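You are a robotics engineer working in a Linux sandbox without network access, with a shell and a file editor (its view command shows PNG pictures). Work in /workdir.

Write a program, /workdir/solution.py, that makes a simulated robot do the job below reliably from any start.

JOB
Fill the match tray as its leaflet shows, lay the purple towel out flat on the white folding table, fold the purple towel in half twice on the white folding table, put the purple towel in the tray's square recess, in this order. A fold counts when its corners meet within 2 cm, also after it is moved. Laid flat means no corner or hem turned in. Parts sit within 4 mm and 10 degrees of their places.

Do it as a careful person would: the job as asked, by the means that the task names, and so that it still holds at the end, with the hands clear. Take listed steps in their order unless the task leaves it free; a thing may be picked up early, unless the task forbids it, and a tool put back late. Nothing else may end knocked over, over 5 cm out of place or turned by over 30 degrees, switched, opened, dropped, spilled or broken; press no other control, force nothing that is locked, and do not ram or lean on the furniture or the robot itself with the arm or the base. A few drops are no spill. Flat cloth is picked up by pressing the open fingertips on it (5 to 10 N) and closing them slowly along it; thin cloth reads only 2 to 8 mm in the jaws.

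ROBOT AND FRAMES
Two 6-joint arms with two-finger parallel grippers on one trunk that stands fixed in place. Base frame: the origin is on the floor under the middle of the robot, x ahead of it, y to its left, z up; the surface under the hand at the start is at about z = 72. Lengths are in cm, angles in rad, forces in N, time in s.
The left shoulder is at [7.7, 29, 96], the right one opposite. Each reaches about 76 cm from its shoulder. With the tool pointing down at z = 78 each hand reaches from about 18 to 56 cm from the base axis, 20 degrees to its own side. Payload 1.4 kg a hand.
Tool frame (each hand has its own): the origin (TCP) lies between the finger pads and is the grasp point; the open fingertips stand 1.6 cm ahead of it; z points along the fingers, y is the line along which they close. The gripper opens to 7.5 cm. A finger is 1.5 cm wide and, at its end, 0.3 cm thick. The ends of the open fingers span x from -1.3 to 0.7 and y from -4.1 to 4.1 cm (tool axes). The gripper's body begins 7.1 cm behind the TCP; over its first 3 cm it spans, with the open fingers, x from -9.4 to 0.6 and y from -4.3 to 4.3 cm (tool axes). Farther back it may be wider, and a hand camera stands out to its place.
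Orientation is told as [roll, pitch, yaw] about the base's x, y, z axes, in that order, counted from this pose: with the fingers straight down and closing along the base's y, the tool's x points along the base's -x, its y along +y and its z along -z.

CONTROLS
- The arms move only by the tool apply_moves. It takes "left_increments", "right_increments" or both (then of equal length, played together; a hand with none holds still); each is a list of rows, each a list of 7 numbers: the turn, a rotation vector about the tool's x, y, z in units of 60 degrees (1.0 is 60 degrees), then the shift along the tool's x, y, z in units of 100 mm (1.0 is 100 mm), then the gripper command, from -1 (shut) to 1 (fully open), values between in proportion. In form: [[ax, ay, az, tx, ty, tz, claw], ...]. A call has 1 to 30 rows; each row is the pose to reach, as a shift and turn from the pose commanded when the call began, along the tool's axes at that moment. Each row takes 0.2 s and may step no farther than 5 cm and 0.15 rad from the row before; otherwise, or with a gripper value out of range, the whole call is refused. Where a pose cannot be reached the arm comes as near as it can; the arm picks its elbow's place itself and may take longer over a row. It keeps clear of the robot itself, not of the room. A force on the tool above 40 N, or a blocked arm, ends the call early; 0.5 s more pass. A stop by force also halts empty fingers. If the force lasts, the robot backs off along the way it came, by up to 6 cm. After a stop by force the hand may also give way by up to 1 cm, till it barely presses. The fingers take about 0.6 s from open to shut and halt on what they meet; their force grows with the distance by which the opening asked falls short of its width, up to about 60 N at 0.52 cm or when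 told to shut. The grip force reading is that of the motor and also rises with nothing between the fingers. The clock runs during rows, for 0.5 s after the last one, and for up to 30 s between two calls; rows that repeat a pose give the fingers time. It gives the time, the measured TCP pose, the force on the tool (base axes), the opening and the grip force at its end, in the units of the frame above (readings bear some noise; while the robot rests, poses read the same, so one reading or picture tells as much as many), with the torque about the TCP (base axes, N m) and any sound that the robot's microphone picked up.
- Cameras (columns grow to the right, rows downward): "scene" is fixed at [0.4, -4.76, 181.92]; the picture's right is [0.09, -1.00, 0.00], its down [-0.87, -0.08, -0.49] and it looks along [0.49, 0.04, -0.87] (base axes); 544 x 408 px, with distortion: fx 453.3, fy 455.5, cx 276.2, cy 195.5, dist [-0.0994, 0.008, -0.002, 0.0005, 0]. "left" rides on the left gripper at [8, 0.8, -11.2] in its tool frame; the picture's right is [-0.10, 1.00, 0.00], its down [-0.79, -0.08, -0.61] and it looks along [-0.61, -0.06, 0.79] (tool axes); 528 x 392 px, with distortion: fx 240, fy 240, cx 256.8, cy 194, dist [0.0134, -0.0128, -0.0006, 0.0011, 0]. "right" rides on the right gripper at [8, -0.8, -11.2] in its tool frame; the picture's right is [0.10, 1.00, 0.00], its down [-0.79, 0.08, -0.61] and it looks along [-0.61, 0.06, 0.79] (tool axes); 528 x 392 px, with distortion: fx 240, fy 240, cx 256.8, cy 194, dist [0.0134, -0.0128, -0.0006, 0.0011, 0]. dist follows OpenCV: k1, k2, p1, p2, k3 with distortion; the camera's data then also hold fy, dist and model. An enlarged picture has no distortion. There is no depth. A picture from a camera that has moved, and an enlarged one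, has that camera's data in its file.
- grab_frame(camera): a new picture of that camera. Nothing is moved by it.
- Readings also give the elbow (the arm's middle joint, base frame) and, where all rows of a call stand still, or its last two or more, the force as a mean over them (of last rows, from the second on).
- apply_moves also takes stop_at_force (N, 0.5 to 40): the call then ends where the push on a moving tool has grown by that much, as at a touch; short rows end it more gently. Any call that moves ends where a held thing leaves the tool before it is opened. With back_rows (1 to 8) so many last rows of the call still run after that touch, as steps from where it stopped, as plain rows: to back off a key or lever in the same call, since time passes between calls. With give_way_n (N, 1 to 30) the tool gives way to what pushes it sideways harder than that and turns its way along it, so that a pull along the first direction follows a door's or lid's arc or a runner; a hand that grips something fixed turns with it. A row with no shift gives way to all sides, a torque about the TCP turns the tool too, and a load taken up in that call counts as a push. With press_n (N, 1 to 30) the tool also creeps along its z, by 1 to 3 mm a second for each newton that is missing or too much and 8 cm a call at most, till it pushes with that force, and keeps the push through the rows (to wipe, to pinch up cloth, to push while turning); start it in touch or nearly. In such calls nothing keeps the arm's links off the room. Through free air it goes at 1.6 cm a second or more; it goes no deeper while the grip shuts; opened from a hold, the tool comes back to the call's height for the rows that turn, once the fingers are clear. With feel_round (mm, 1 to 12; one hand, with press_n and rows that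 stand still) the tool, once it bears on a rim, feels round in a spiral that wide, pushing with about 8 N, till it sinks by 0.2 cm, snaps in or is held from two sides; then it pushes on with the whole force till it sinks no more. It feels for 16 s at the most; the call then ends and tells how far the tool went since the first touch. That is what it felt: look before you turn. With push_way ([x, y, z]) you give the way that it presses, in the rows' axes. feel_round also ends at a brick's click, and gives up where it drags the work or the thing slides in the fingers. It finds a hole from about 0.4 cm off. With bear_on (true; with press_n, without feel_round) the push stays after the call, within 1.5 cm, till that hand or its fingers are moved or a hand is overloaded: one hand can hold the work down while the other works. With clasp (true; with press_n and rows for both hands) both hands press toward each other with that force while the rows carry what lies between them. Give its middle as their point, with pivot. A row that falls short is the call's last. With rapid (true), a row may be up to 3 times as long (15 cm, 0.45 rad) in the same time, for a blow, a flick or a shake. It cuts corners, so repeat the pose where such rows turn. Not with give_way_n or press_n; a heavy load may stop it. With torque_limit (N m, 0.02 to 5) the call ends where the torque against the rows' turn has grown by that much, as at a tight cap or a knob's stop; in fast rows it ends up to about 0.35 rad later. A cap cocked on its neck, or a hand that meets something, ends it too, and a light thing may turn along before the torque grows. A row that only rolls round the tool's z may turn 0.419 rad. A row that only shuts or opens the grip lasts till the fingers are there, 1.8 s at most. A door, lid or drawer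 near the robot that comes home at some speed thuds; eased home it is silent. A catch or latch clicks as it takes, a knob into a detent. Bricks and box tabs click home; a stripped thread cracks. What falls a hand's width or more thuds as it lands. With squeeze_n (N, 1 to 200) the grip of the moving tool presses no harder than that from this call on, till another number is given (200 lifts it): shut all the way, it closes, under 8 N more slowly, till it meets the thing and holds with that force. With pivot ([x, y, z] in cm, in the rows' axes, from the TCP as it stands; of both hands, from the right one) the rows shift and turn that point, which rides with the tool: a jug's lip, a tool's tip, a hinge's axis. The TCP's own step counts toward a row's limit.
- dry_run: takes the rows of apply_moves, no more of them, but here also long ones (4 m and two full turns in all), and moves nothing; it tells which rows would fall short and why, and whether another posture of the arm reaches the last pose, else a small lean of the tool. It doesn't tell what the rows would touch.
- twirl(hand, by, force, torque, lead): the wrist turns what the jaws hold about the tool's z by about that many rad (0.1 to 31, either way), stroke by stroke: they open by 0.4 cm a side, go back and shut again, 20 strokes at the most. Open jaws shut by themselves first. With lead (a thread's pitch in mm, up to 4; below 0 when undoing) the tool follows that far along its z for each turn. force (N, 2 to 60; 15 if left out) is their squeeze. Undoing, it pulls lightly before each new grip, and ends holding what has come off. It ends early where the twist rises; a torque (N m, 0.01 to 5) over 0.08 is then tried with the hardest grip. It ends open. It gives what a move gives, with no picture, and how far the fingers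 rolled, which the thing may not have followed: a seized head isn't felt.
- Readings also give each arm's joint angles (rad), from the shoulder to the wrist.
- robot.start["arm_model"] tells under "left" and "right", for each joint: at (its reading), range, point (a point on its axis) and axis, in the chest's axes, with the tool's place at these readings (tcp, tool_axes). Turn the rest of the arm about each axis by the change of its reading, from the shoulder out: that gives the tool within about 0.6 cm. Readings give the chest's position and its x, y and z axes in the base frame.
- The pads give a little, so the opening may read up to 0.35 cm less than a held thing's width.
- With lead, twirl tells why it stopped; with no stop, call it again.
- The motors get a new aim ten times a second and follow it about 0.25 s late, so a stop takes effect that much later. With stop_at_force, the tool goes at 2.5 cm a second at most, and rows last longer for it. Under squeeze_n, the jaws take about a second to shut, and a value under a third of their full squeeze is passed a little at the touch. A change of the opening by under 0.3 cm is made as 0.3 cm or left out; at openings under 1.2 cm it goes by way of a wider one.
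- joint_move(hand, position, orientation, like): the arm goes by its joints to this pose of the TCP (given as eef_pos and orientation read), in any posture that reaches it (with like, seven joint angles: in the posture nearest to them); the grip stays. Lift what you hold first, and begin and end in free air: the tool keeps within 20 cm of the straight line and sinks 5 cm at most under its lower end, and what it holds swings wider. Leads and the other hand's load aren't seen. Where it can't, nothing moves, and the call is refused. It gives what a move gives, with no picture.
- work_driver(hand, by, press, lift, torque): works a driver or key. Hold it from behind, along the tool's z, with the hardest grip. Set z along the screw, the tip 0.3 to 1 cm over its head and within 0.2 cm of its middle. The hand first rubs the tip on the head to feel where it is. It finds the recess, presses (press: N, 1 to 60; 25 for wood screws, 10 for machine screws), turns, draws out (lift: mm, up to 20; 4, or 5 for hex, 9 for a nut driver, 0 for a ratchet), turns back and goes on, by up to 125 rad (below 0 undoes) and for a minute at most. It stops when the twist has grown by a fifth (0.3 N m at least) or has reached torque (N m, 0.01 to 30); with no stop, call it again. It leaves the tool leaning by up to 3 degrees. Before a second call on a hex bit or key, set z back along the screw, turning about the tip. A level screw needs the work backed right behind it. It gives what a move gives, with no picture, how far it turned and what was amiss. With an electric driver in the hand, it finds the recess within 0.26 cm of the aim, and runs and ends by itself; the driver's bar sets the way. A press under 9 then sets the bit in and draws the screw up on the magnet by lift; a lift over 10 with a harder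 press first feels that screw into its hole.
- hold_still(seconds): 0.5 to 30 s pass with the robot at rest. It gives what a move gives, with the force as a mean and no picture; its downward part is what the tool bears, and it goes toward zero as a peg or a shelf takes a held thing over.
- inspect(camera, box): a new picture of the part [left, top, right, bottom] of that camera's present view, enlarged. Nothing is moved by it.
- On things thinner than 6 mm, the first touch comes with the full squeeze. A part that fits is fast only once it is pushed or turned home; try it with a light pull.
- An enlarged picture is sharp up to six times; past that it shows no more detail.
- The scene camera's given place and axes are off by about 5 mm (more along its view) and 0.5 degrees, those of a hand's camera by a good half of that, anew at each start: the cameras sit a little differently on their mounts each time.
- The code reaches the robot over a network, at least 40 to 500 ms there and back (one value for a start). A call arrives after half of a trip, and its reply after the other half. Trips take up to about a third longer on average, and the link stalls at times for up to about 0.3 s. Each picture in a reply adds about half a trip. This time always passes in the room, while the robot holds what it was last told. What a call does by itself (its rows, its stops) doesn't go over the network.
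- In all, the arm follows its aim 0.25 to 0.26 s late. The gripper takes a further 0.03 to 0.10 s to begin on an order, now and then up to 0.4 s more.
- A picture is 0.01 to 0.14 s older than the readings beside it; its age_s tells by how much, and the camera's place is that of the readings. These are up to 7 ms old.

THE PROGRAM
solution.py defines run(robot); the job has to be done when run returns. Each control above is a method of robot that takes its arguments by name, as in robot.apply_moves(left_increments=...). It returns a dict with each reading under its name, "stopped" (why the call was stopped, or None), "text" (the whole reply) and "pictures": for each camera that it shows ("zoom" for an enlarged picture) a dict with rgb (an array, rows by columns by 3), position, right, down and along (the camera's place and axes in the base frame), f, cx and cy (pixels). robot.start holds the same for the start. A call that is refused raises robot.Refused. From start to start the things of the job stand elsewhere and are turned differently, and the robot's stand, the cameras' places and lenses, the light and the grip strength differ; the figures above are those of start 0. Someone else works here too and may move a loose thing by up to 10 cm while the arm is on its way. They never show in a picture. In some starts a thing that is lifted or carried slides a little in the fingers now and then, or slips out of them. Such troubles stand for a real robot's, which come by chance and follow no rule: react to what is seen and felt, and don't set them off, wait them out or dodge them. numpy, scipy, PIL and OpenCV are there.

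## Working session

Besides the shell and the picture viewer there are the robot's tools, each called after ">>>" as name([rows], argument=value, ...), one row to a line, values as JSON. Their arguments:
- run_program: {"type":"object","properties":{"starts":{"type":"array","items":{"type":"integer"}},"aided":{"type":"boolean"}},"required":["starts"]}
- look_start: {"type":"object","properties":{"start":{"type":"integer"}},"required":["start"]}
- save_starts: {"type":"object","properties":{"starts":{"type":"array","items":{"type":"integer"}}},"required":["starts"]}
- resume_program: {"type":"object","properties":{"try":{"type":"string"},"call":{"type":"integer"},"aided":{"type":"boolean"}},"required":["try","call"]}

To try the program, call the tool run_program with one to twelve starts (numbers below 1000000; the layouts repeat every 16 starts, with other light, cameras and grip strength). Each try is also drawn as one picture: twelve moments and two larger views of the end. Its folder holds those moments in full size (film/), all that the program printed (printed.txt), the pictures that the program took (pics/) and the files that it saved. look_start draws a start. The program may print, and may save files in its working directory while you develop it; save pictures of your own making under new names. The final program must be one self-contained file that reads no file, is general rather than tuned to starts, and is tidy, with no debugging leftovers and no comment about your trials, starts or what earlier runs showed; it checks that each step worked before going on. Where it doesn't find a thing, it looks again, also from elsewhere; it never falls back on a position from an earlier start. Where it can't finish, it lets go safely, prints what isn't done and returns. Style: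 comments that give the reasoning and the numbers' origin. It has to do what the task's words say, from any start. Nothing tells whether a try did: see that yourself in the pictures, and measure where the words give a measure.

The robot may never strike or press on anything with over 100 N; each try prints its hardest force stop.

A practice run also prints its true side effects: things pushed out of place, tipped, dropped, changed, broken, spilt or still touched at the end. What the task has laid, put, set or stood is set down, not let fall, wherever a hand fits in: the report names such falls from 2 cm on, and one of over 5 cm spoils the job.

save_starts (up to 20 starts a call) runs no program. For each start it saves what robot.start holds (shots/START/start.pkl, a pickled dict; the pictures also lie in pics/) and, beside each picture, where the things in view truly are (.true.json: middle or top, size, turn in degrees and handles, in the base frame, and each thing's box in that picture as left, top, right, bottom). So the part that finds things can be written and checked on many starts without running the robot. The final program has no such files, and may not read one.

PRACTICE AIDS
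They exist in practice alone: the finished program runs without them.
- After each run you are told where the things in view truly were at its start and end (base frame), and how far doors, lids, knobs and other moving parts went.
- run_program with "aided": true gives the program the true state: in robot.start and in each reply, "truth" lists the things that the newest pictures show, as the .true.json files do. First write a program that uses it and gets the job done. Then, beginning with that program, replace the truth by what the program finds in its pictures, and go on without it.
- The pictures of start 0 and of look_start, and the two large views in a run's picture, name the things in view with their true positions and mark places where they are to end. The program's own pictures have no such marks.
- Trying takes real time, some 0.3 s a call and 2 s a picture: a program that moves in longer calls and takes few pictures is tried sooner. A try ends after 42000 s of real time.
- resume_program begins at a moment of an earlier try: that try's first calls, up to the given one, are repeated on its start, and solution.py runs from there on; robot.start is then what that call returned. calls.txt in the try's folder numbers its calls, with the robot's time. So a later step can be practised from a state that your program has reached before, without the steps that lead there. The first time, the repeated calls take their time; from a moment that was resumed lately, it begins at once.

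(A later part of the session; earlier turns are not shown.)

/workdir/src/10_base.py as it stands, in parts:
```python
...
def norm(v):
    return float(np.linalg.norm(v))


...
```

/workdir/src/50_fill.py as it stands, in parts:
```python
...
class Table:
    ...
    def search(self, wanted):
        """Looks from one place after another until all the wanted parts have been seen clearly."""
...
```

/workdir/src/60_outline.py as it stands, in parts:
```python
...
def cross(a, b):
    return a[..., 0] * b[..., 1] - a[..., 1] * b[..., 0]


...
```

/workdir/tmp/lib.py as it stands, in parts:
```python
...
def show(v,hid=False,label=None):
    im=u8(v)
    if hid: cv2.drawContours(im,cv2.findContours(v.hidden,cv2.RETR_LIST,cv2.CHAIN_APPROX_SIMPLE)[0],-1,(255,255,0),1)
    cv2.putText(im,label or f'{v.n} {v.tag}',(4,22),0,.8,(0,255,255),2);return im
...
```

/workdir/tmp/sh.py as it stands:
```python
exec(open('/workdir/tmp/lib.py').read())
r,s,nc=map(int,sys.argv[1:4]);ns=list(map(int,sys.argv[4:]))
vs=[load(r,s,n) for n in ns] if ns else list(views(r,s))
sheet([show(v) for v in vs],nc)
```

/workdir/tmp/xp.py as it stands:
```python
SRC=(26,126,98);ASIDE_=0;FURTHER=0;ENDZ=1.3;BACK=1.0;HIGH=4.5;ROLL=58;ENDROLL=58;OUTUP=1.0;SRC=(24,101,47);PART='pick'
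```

View /workdir/tmp/b.png

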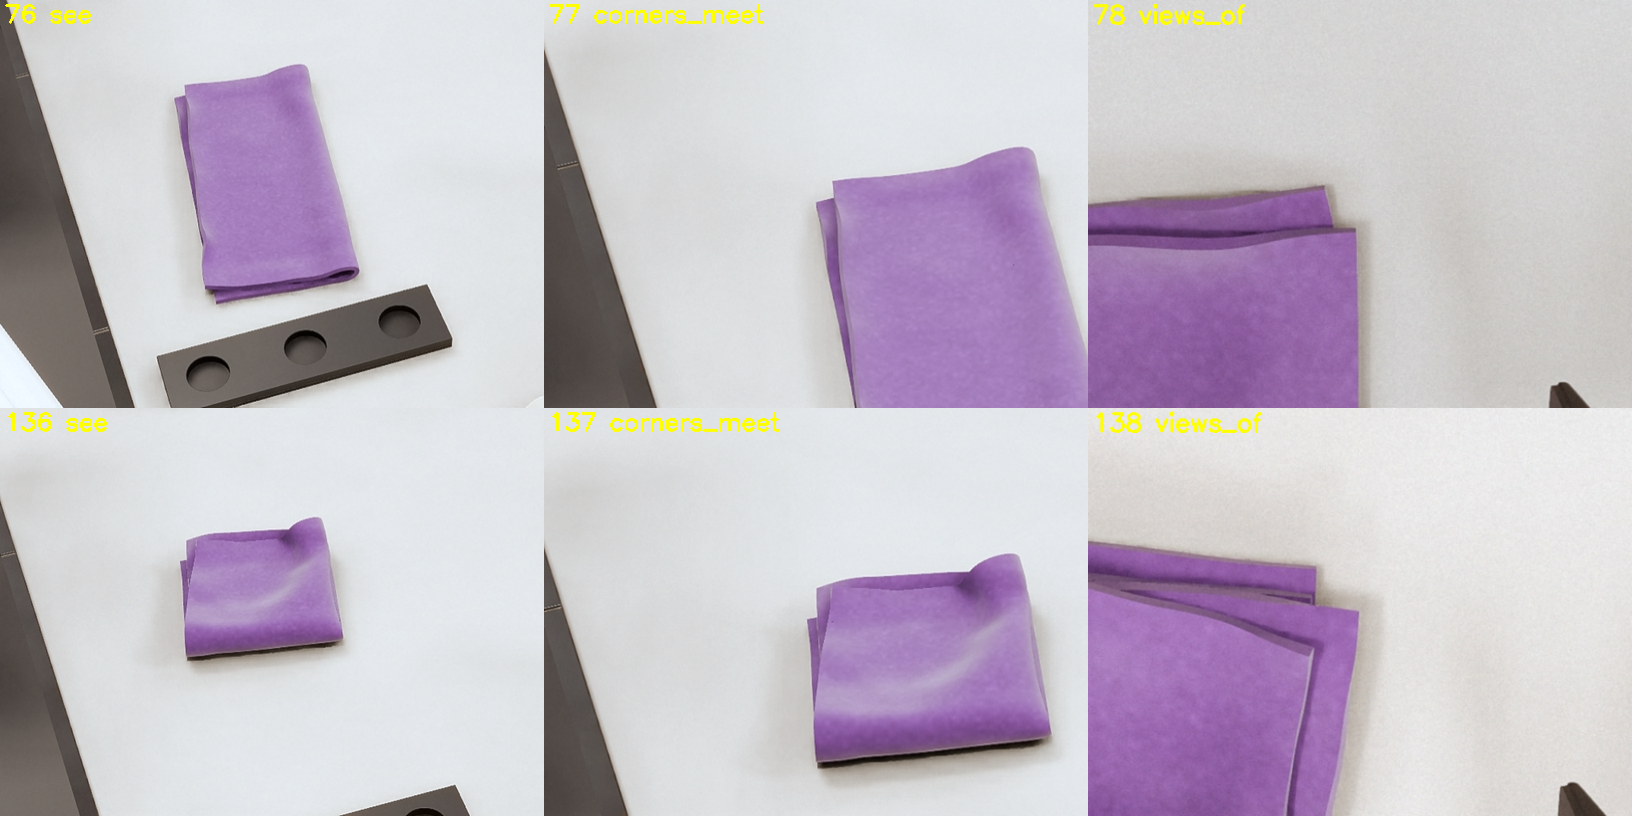

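```bash
cd /workdir && cat > tmp/st.py <<'E'
# st.py RUN starts: corner offsets through the stow, in the packet's axes
import sys,re,numpy as np
np.set_printoptions(precision=1,suppress=True,linewidth=200,floatmode='fixed',sign=' ')
for s in sys.argv[2:]:
    L=open(f'/workdir/runs/{sys.argv[1]}_start{s}/dev.txt').read().split('\n');on=False
    for i,l in enumerate(L):
        if 'plan_stow' in l: on=True;print(s,l[:110]);show=[lasto]
        m=re.search(r'(\[\[.*\]\])',l)
        if 'TRUE open' in l:
            lasto=o=np.array(eval(m[1]));op=float(l.split('open')[1].split()[0])
            if op>0.93:
                e=[o[1]-o[0],o[2]-o[1]];a=max([k*x for x in e for k in(1,-1)],key=lambda x:x[0]);a=a/np.linalg.norm(a);lf=np.cross([0,0,1],a);A=np.array([a,lf,[0,0,1]])
                idx={(i,j):int((o@(i*a+j*lf)).argmax()) for i in(1,-1) for j in(1,-1)};order=[idx[-1,-1],idx[1,-1],idx[1,1],idx[-1,1]]
        if on and ('scoop' in l or '] follow' in l): print('      ',l[:150])
        if on and ('  own ' in l or '     CORNERS' in l):
            show.append(np.array(eval(m[1])))
            if 'CORNERS' in l:
                on=False
                for o in show:
                    p=(o[order]-[0,0,72.3])@A.T;print('   ',*(q-p[0]*[1,1,0] for q in p),'D at',p[0,:2])
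E
python3 tmp/st.py 043 129 131 132 135 136 139 140
```

```text
129 [ 470.2 1827 p82] plan_stow (-3, 0) (1, 0) end [-12.74  -5.9   73.3 ]
       [ 483.3 1872 p83] scoop gap 0.9 tip [30.59 13.73 73.28] F [-0.37 -1.35  3.76]
       [ 485.6 1899 p83] follow 8 [('r', array([30.38,  8.21, 80.18]), 'off', array([0.03, 0.17, 0.06]), 0.87)]
       [ 492.5 1975 p84] follow 30 [('r', array([ 30.19, -35.97,  80.49]), 'off', array([-0.01,  0.21, -0.01]), 0.84)]
       [ 496.5 2020 p86] follow 14 [('r', array([ 30.48, -37.77,  75.03]), 'off', array([0.26, 0.41, 0.43]), 0.84)]
    [ 0.0  0.0  1.9] [-0.3  1.0  0.9] [-0.4 -0.9  0.6] [-0.6 -0.7  0.0] D at [ 27.3  24.2]
    [ 0.0  0.0  1.6] [-0.0  1.0  0.5] [-0.1 -0.7  0.5] [-0.3 -0.5  0.0] D at [ 26.5  15.9]
    [ 0.0  0.0  1.8] [ 0.5  1.0  0.5] [ 0.5 -0.4  0.6] [ 0.1 -1.4  0.4] D at [ 27.6 -27.8]
    [ 0.0  0.0  2.4] [ 0.4  1.4  1.4] [ 0.5  0.1  1.0] [ 0.0 -0.7  0.4] D at [ 27.6 -28.6]
    [ 0.0  0.0  2.3] [ 0.5  1.4  1.3] [ 0.5  0.0  0.9] [ 0.0 -0.8  0.4] D at [ 27.6 -28.5]
131 [ 785.2 3398 p105] plan_stow (-11, -4) (4, -4) end [-10.95  -6.14  73.3 ]
       [ 798.2 3459 p106] scoop gap 0.84 tip [32.68 28.63 73.25] F [-1.01 -2.89  4.16]
       [ 800.5 3485 p106] follow 8 [('r', array([31.27, 23.22, 80.23]), 'off', array([-0.11,  0.16,  0.06]), 0.82)]
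       [ 807.5 3577 p107] follow 30 [('r', array([ 26.41, -20.66,  80.52]), 'off', array([-0.09,  0.21,  0.02]), 0.79)]
       [ 811.6 3635 p109] follow 14 [('r', array([ 26.67, -22.55,  74.93]), 'off', array([0.03, 0.32, 0.33]), 0.79)]
    [ 0.0  0.0  2.3] [ 0.1  0.9  1.0] [ 0.6 -0.3  0.7] [-0.0 -0.6  0.1] D at [ 22.2  44.4]
    [ 0.0  0.0  2.1] [ 0.1  0.5  0.5] [ 0.8 -0.5  0.4] [-0.0 -1.1  0.0] D at [ 21.2  36.6]
    [ 0.0  0.0  2.1] [ 0.3  0.7  0.7] [ 1.2  0.1  0.5] [ 0.8 -1.5  0.4] D at [24.2 -8.6]
    [ 0.0  0.0  3.0] [ 0.1  1.4  1.6] [ 0.9  1.0  1.1] [ 0.4 -0.5  0.5] D at [24.6 -9.6]
    [ 0.0  0.0  2.8] [ 0.2  1.4  1.6] [ 1.0  1.0  1.1] [ 0.6 -0.6  0.5] D at [24.4 -9.6]
132 [ 636.5 2435 p91] plan_stow (-7, 0) (0, 0) end [-12.83  -6.01  73.3 ]
       [ 649.0 2471 p92] scoop RAISED Mishap()
132 [ 669.5 2554 p96] plan_stow (-7, 0) (0, 0) end [-12.83  -6.09  73.3 ]
       [ 683.7 2604 p97] scoop gap 0.85 tip [32.09 18.61 73.09] F [-0.53 -1.77  3.58]
       [ 686.2 2636 p97] follow 8 [('r', array([31.35, 13.11, 80.23]), 'off', array([-0.09,  0.14,  0.13]), 0.81)]
       [ 693.6 2712 p98] follow 30 [('r', array([ 29.91, -30.88,  80.54]), 'off', array([-0.13,  0.26,  0.04]), 0.81)]
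       [ 698.5 2765 p100] follow 14 [('r', array([ 29.77, -32.62,  74.91]), 'off', array([-0.28,  0.53,  0.31]), 0.81)]
    [ 0.0  0.0  1.8] [-0.0  1.2  0.7] [ 0.5  0.3  0.5] [-0.3 -0.2  0.0] D at [ 27.3  31.5]
    [ 0.0  0.0  1.6] [ 0.1  1.0  0.4] [ 0.6  0.1  0.4] [-0.1 -0.6  0.0] D at [ 26.0  22.9]
    [ 0.0  0.0  1.8] [ 0.0  0.8  0.4] [ 0.7 -0.0  0.5] [ 0.4 -1.3  0.4] D at [ 28.0 -21.1]
    [ 0.0  0.0  2.1] [ 0.2  1.3  1.2] [ 0.6  0.7  0.8] [ 0.3 -0.3  0.4] D at [ 28.0 -22.2]
    [ 0.0  0.0  2.1] [ 0.1  1.2  1.1] [ 0.7  0.6  0.8] [ 0.4 -0.4  0.4] D at [ 28.0 -22.1]
135 [ 603.4 2375 p98] plan_stow (-4, -4) (4, -4) end [-10.81  -6.27  73.3 ]
       [ 616.4 2433 p99] scoop gap 0.89 tip [31.1  13.64 73.14] F [-0.75 -2.09  4.04]
       [ 618.7 2467 p99] follow 8 [('r', array([30.33,  8.16, 80.25]), 'off', array([-0.08,  0.19,  0.11]), 0.85)]
       [ 625.6 2571 p100] follow 30 [('r', array([ 26.86, -36.01,  80.64]), 'off', array([0.15, 0.09, 0.14]), 0.81)]
       [ 629.5 2633 p102] follow 14 [('r', array([ 27.05, -38.06,  74.81]), 'off', array([0.19, 0.04, 0.21]), 0.81)]
    [ 0.0  0.0  1.9] [-0.3  0.8  0.9] [-0.2 -0.0  0.5] [-0.5 -0.3  0.0] D at [ 27.6  24.7]
    [ 0.0  0.0  1.7] [-0.0  0.8  0.6] [ 0.1 -0.1  0.3] [-0.2 -0.6  0.0] D at [ 26.1  16.2]
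    [ 0.0  0.0  2.0] [ 0.3  0.9  0.7] [ 0.5  0.0  0.5] [ 0.4 -1.1  0.4] D at [ 24.1 -28.5]
    [ 0.0  0.0  2.5] [ 0.2  1.4  1.3] [ 0.5  0.7  0.8] [ 0.3 -0.3  0.4] D at [ 24.1 -29.3]
    [ 0.0  0.0  2.4] [ 0.2  1.3  1.3] [ 0.5  0.7  0.8] [ 0.3 -0.3  0.4] D at [ 24.1 -29.2]
136 [ 592.6 2369 p95] plan_stow (6, -4) (8, -4) end [-10.87  -5.76  73.3 ]
       [ 605.1 2423 p96] scoop gap 0.82 tip [30.54 11.97 73.23] F [-0.95 -1.82  3.61]
       [ 607.3 2451 p96] follow 8 [('r', array([30.29,  6.66, 79.77]), 'off', array([-0.21,  0.11, -0.03]), 0.82)]
       [ 613.9 2534 p97] follow 30 [('r', array([ 26.06, -35.19,  80.75]), 'off', array([-0.35,  0.38,  0.25]), 0.78)]
       [ 617.5 2580 p99] follow 14 [('r', array([ 26.53, -37.03,  75.18]), 'off', array([-0.18,  0.51,  0.57]), 0.78)]
    [ 0.0  0.0  2.1] [-0.2  0.7  0.5] [ 0.8 -0.0  0.5] [-0.3 -0.6  0.0] D at [ 28.1  21.2]
    [ 0.0  0.0  1.7] [ 0.0  0.9  0.3] [ 1.0  0.2  0.4] [-0.1 -0.5  0.0] D at [ 27.2  13.1]
    [ 0.0  0.0  1.9] [ 0.3  0.7  0.4] [ 1.3  0.1  0.4] [ 0.4 -1.1  0.4] D at [ 21.7 -29.1]
    [ 0.0  0.0  2.4] [ 0.2  1.3  0.8] [ 1.2  0.8  0.7] [ 0.4 -0.3  0.4] D at [ 21.8 -30.1]
    [ 0.0  0.0  2.4] [ 0.3  1.2  0.9] [ 1.2  0.8  0.7] [ 0.4 -0.4  0.4] D at [ 21.8 -30.0]
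139 [ 625.9 2596 p96] plan_stow (-2, -4) (8, -4) end [-10.94  -6.44  73.3 ]
       [ 638.6 2663 p97] scoop gap 0.7 tip [33.36 27.51 73.03] F [-1.24 -2.26  3.63]
       [ 640.8 2688 p97] follow 8 [('r', array([32.45, 21.85, 79.79]), 'off', array([-0.15, -0.07, -0.25]), 0.61)]
       [ 647.7 2764 p98] follow 30 [('r', array([ 26.04, -20.98,  80.45]), 'off', array([-0.04,  0.16, -0.05]), 0.58)]
       [ 651.6 2802 p100] follow 14 [('r', array([ 26.3 , -22.96,  74.89]), 'off', array([-0.06,  0.16,  0.29]), 0.38)]
    [ 0.0  0.0  1.8] [-0.7  0.3  0.5] [ 0.2 -0.2  0.5] [-0.5 -0.0  0.0] D at [ 27.6  39.4]
    [ 0.0  0.0  1.6] [ 0.4  1.4  0.5] [ 1.2  0.9  0.5] [ 0.5  0.9  0.0] D at [ 27.0  33.0]
    [ 0.0  0.0  2.1] [ 0.2  1.7  0.8] [ 1.2  1.3  0.8] [ 0.5  0.5  0.6] D at [ 22.4 -11.2]
    [ 0.0  0.0  2.0] [ 0.2  1.8  0.9] [ 1.2  1.5  0.9] [ 0.5  0.7  0.6] D at [ 22.4 -11.4]
    [ 0.0  0.0  2.0] [ 0.2  1.8  0.8] [ 1.2  1.4  0.9] [ 0.5  0.6  0.6] D at [ 22.4 -11.3]
140 [ 574.6 2165 p88] plan_stow (0, 0) (4, 0) end [-12.71  -5.59  73.3 ]
       [ 587.9 2221 p89] scoop gap 0.72 tip [31.18  9.01 73.21] F [-0.24 -1.65  3.36]
       [ 590.2 2252 p89] follow 8 [('r', array([30.4 ,  3.6 , 79.98]), 'off', array([-0.31,  0.24, -0.12]), 0.72)]
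       [ 597.1 2336 p90] follow 30 [('r', array([ 24.88, -39.91,  80.62]), 'off', array([-0.  ,  0.49,  0.12]), 0.7)]
       [ 601.1 2380 p92] follow 14 [('r', array([ 24.78, -41.59,  75.13]), 'off', array([-0.25,  0.81,  0.53]), 0.7)]
    [ 0.0  0.0  2.0] [ 0.0  1.3  0.8] [-0.3  0.4  0.6] [-0.4  0.4  0.0] D at [ 28.6  18.2]
    [ 0.0  0.0  1.8] [ 0.2  1.6  0.6] [-0.1  0.5  0.5] [-0.2  0.4  0.0] D at [ 26.6   9.9]
    [ 0.0  0.0  2.3] [ 0.3  1.5  1.0] [-0.0  0.3  0.8] [-0.2 -0.4  0.4] D at [ 20.5 -33.8]
    [ 0.0  0.0  2.4] [ 0.3  1.8  1.2] [-0.0  0.9  0.9] [-0.2  0.4  0.4] D at [ 20.5 -34.6]
    [ 0.0  0.0  2.3] [ 0.3  1.7  1.2] [-0.0  0.8  0.9] [-0.2  0.2  0.4] D at [ 20.5 -34.4]
```

```bash
cd /workdir && python3 tmp/sh.py 43 139 3 94 96 97 98 99 100 101 102 103
```

```text
(no output)
```

View /workdir/tmp/a.png

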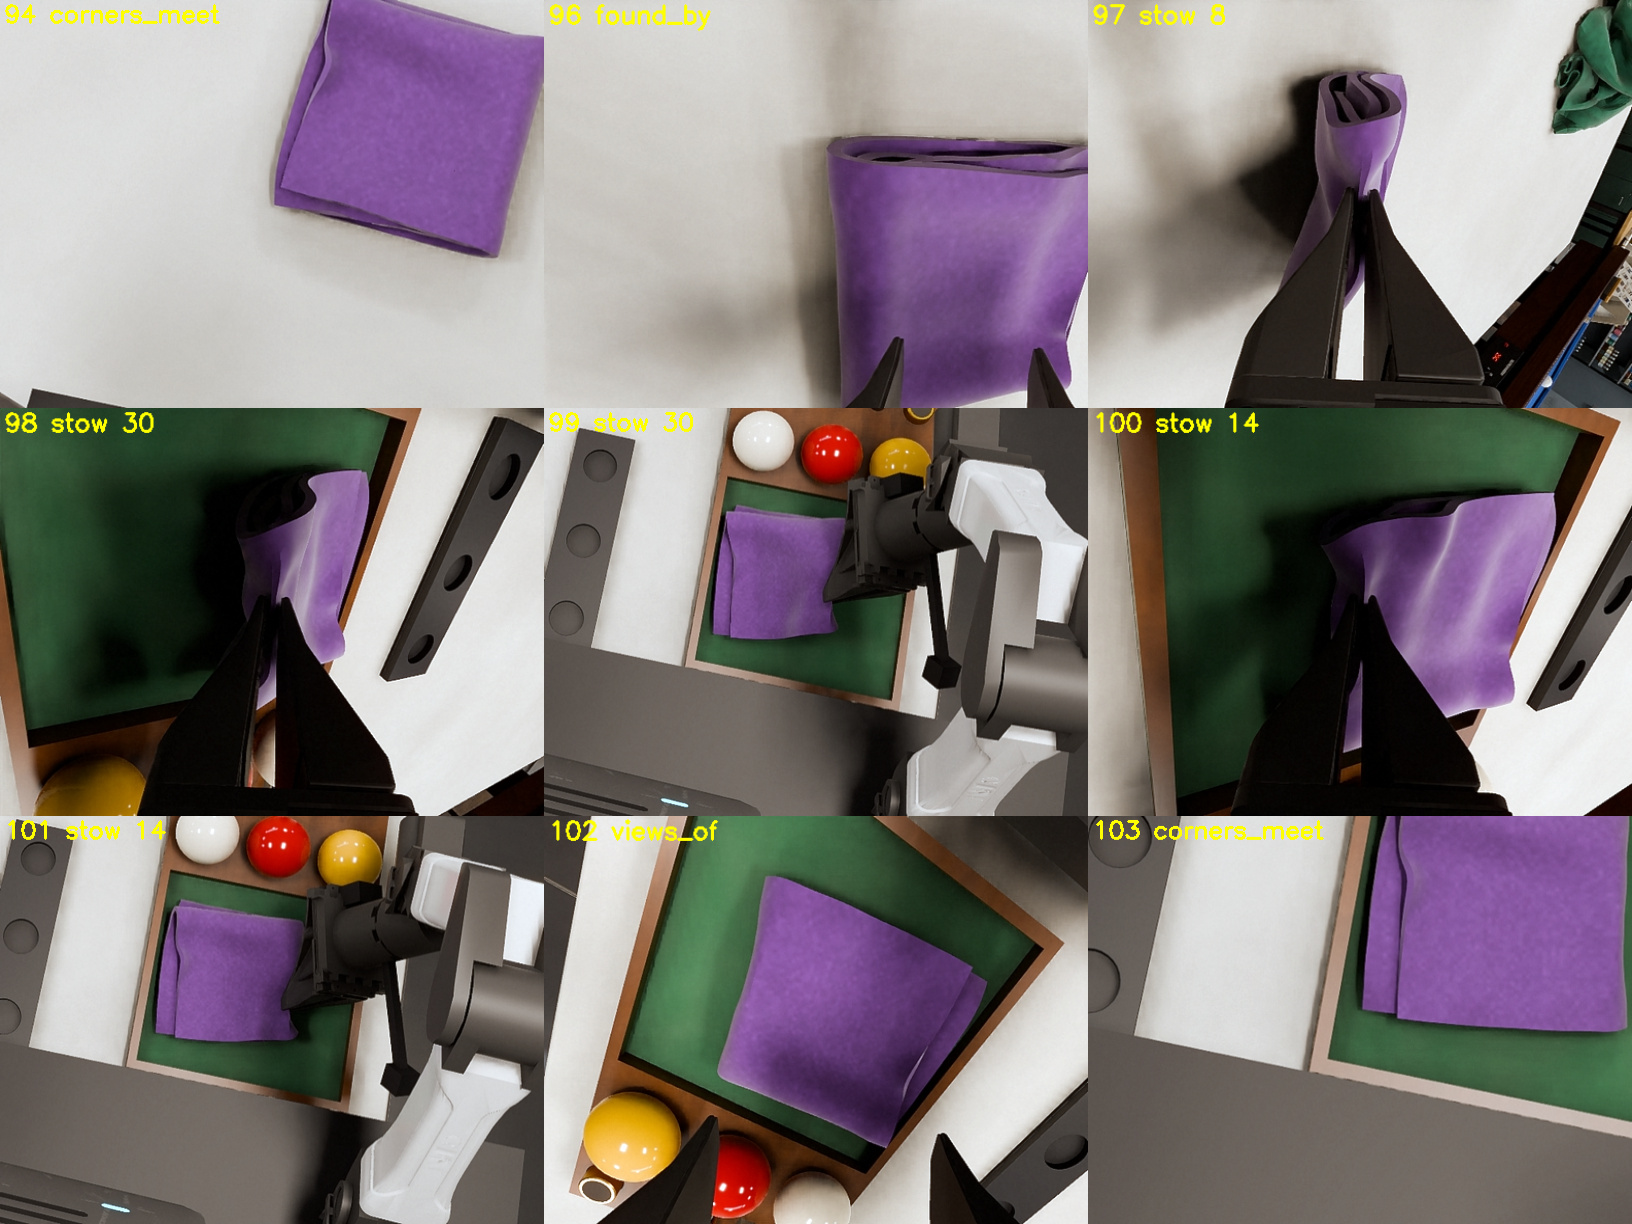

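```bash
cd /workdir && ls -t tmp/x*.py tmp/xv.sh | head; cat tmp/xv.sh tmp/x0.py; for r in 028 029 030 031 032 033 034 035 036 037 038 039; do echo "== $r"; tail -c 1500 runs/${r}_start126/solution.py | grep -E "^[A-Z]+ ?=|^PARAM|^[A-Z,]+=" | tail -3; grep -E "PACKET|scoop" runs/${r}_start126/dev.txt | cut -c1-170 | head -12; done
```

```text
tmp/x0.py
tmp/xp.py
tmp/x10.py
tmp/x9.py
tmp/x6.py
tmp/x8.py
tmp/x7.py
tmp/xv.sh
tmp/x5.py
tmp/x4.py
#!/bin/bash
# usage: xv.sh file "assignments"
echo "SRC=(26,126,98);ASIDE_=0;FURTHER=0;ENDZ=1.3;BACK=1.0;HIGH=4.5;ROLL=58;ENDROLL=58;OUTUP=1.0;$2" > tmp/xp.py
./build.sh src/[1-9]0_*.py src/dev2.py tmp/hooks.py tmp/x0.py tmp/xp.py tmp/$1

# ---- resume harness
def revive(robot,run,start,n):
    class F: pass
    f=F();f.start=_pk.load(open('/workdir/shots/%d/start.pkl'%start,'rb'));f.Refused=robot.Refused
    rig=Rig(f);D.first=None;D.hard=300;D.real=900;rig.robot=_Spy(robot)
    d=_pk.load(open('/workdir/runs/%03d_start%d/v/%03d.pkl'%(run,start,n),'rb'));assert d['cam']=='scene'
    rig.scene.c,rig.scene.R=d['c'],d['R']
    for s,a in rig.arms.items():
        for k in('offset','shift','eye','eye_axes','opening'): setattr(a,k,d['arms'][s][k])
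    rig.take(rig.robot.hold_still(seconds=0.5))
    for a in rig.arms.values(): a.command=forward(a.side,a.read);rig.renew(a)
    t=d['truth']['wooden match tray'];tray=Tray(*t['centre'][:2],(t['yaw']+90)*DEG);table=Table(rig,tray)
    for p in table.parts: p.centre,p.axes,p.seated=p.seat(tray),tray.axes,True
    w=Towel.__new__(Towel);w.table,w.rig=table,rig;w.hands=dict(zip(rig.arms.values(),(1,-1)));w.tried=[];w.folds=None
    w.chart=Chart((10,-70),(75,80),.5);w.bare=np.full(w.chart.xy.shape[:2],9,"f4");w.middle=at(d['truth']['purple towel']['centre'],TABLE);w.site=Figure.upright(w.middle,TOWEL/2,0.)
    return w
def peek(rig,label,arm=None,point=None):
    D.tag=label
    if arm: rig.look(arm,[tip_of(arm) if point is None else point],7)
    else: rig.look()
    D.tag='';log('PEEK',label,own().tolist())
    return own()
def run(robot):
    try: experiment(robot)
    except Exception as e: log(_tb.format_exc());print('error',repr(e))
== 028
SHOTS=False
[ 624.9 2488 p4] scoop gap 0.88 tip [35.29 17.08 73.12] F [-0.33 -1.98  3.4 ]
[ 624.9 2491 p5] RES scooped    [-0.4 -0.5  1.8] [0.4 0.9 0.8] [1.  0.3 0.5] A [29.8 27.6 72.3] maxH 1.61 max3 2.07 tip [35.29 17.15 72.97] F [-0.33 -1.98  3.4 ] gap 0.88
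== 029
[ 624.8   70 p4] scoop gap 0.88 tip [35.36 17.09 73.07] F [-0.94 -2.05  3.52]
[ 624.8   73 p5] RES scooped    [-0.4 -0.5  1.8] [0.4 0.9 0.8] [0.9 0.2 0.5] A [29.9 27.6 72.3] maxH 1.61 max3 1.97 tip [35.38 17.14 72.97] F [-0.94 -2.05  3.52] gap 0.88
== 030
[ 626.0   90 p4] scoop gap 0.91 tip [31.57 17.41 73.11] F [-0.36 -1.96  3.59]
[ 626.0   93 p5] RES scooped    [-0.8 -0.7  1.8] [0.5 0.9 0.8] [0.9 0.2 0.5] A [30.6 27.9 72.3] maxH 2.06 max3 2.32 tip [31.56 17.49 73.01] F [-0.36 -1.96  3.59] gap 0.91
== 031
== 032
== 033
SRC=(26,126,98);ASIDE_=0;FURTHER=0;ENDZ=1.3;BACK=1.0;HIGH=4.5;ROLL=58;ENDROLL=58;OUTUP=1.0;NUDGES=[(1.7,(0,1.5)),(1.2,(0,1.5)),(1.2,(1.2,0)),(.7,(0,1.5)),(1.2,(0,-1.5)),(1.2,(-1.2,0))]
SHOTS=False
== 034
[ 625.2   87 p4] scoop gap 0.73 tip [32.78 17.39 73.16] F [-0.79 -1.38  3.51]
[ 625.2   90 p5] RES scooped    [-0.5 -0.6  1.8] [0.5 0.9 0.8] [1.  0.2 0.5] A [30.5 27.9 72.3] maxH 1.80 max3 2.14 tip [32.77 17.46 73.04] F [-0.79 -1.38  3.51] gap 0.73
== 035
[ 625.6   84 p4] scoop gap 1.05 tip [32.27 17.29 72.95] F [-0.6  -2.44  3.69]
[ 625.6   87 p5] RES scooped    [-0.7 -0.7  1.9] [0.4 0.9 0.8] [0.9 0.2 0.5] A [30.5 27.8 72.3] maxH 1.94 max3 2.31 tip [32.28 17.36 72.85] F [-0.6  -2.44  3.69] gap 1.05
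== 036
[ 625.2  108 p4] scoop gap 0.73 tip [32.66 17.41 73.17] F [-0.8  -1.17  3.33]
[ 625.2  111 p5] RES scooped    [-0.6 -0.7  1.8] [0.5 0.8 0.8] [1.  0.1 0.5] A [30.5 28.  72.3] maxH 1.86 max3 2.21 tip [32.65 17.48 73.06] F [-0.8  -1.17  3.33] gap 0.73
== 037
[ 626.2  101 p4] scoop gap 0.73 tip [30.99 17.81 73.6 ] F [ 0.07 -0.98  1.43]
[ 626.2  105 p5] RES scooped    [-1.1 -1.2  1.8] [0.2 0.4 0.9] [1.  0.1 0.6] A [31.  28.4 72.3] maxH 2.47 max3 2.75 tip [30.98 17.85 73.47] F [ 0.07 -0.98  1.43] gap 0.73
== 038
[ 624.8   95 p4] scoop gap 0.77 tip [34.36 17.24 73.18] F [-0.86 -1.74  3.96]
[ 624.8   97 p5] RES scooped    [-0.4 -0.5  1.8] [0.5 0.9 0.8] [1.  0.2 0.5] A [30.  27.7 72.3] maxH 1.66 max3 2.03 tip [34.35 17.32 73.08] F [-0.86 -1.74  3.96] gap 0.77
== 039
```

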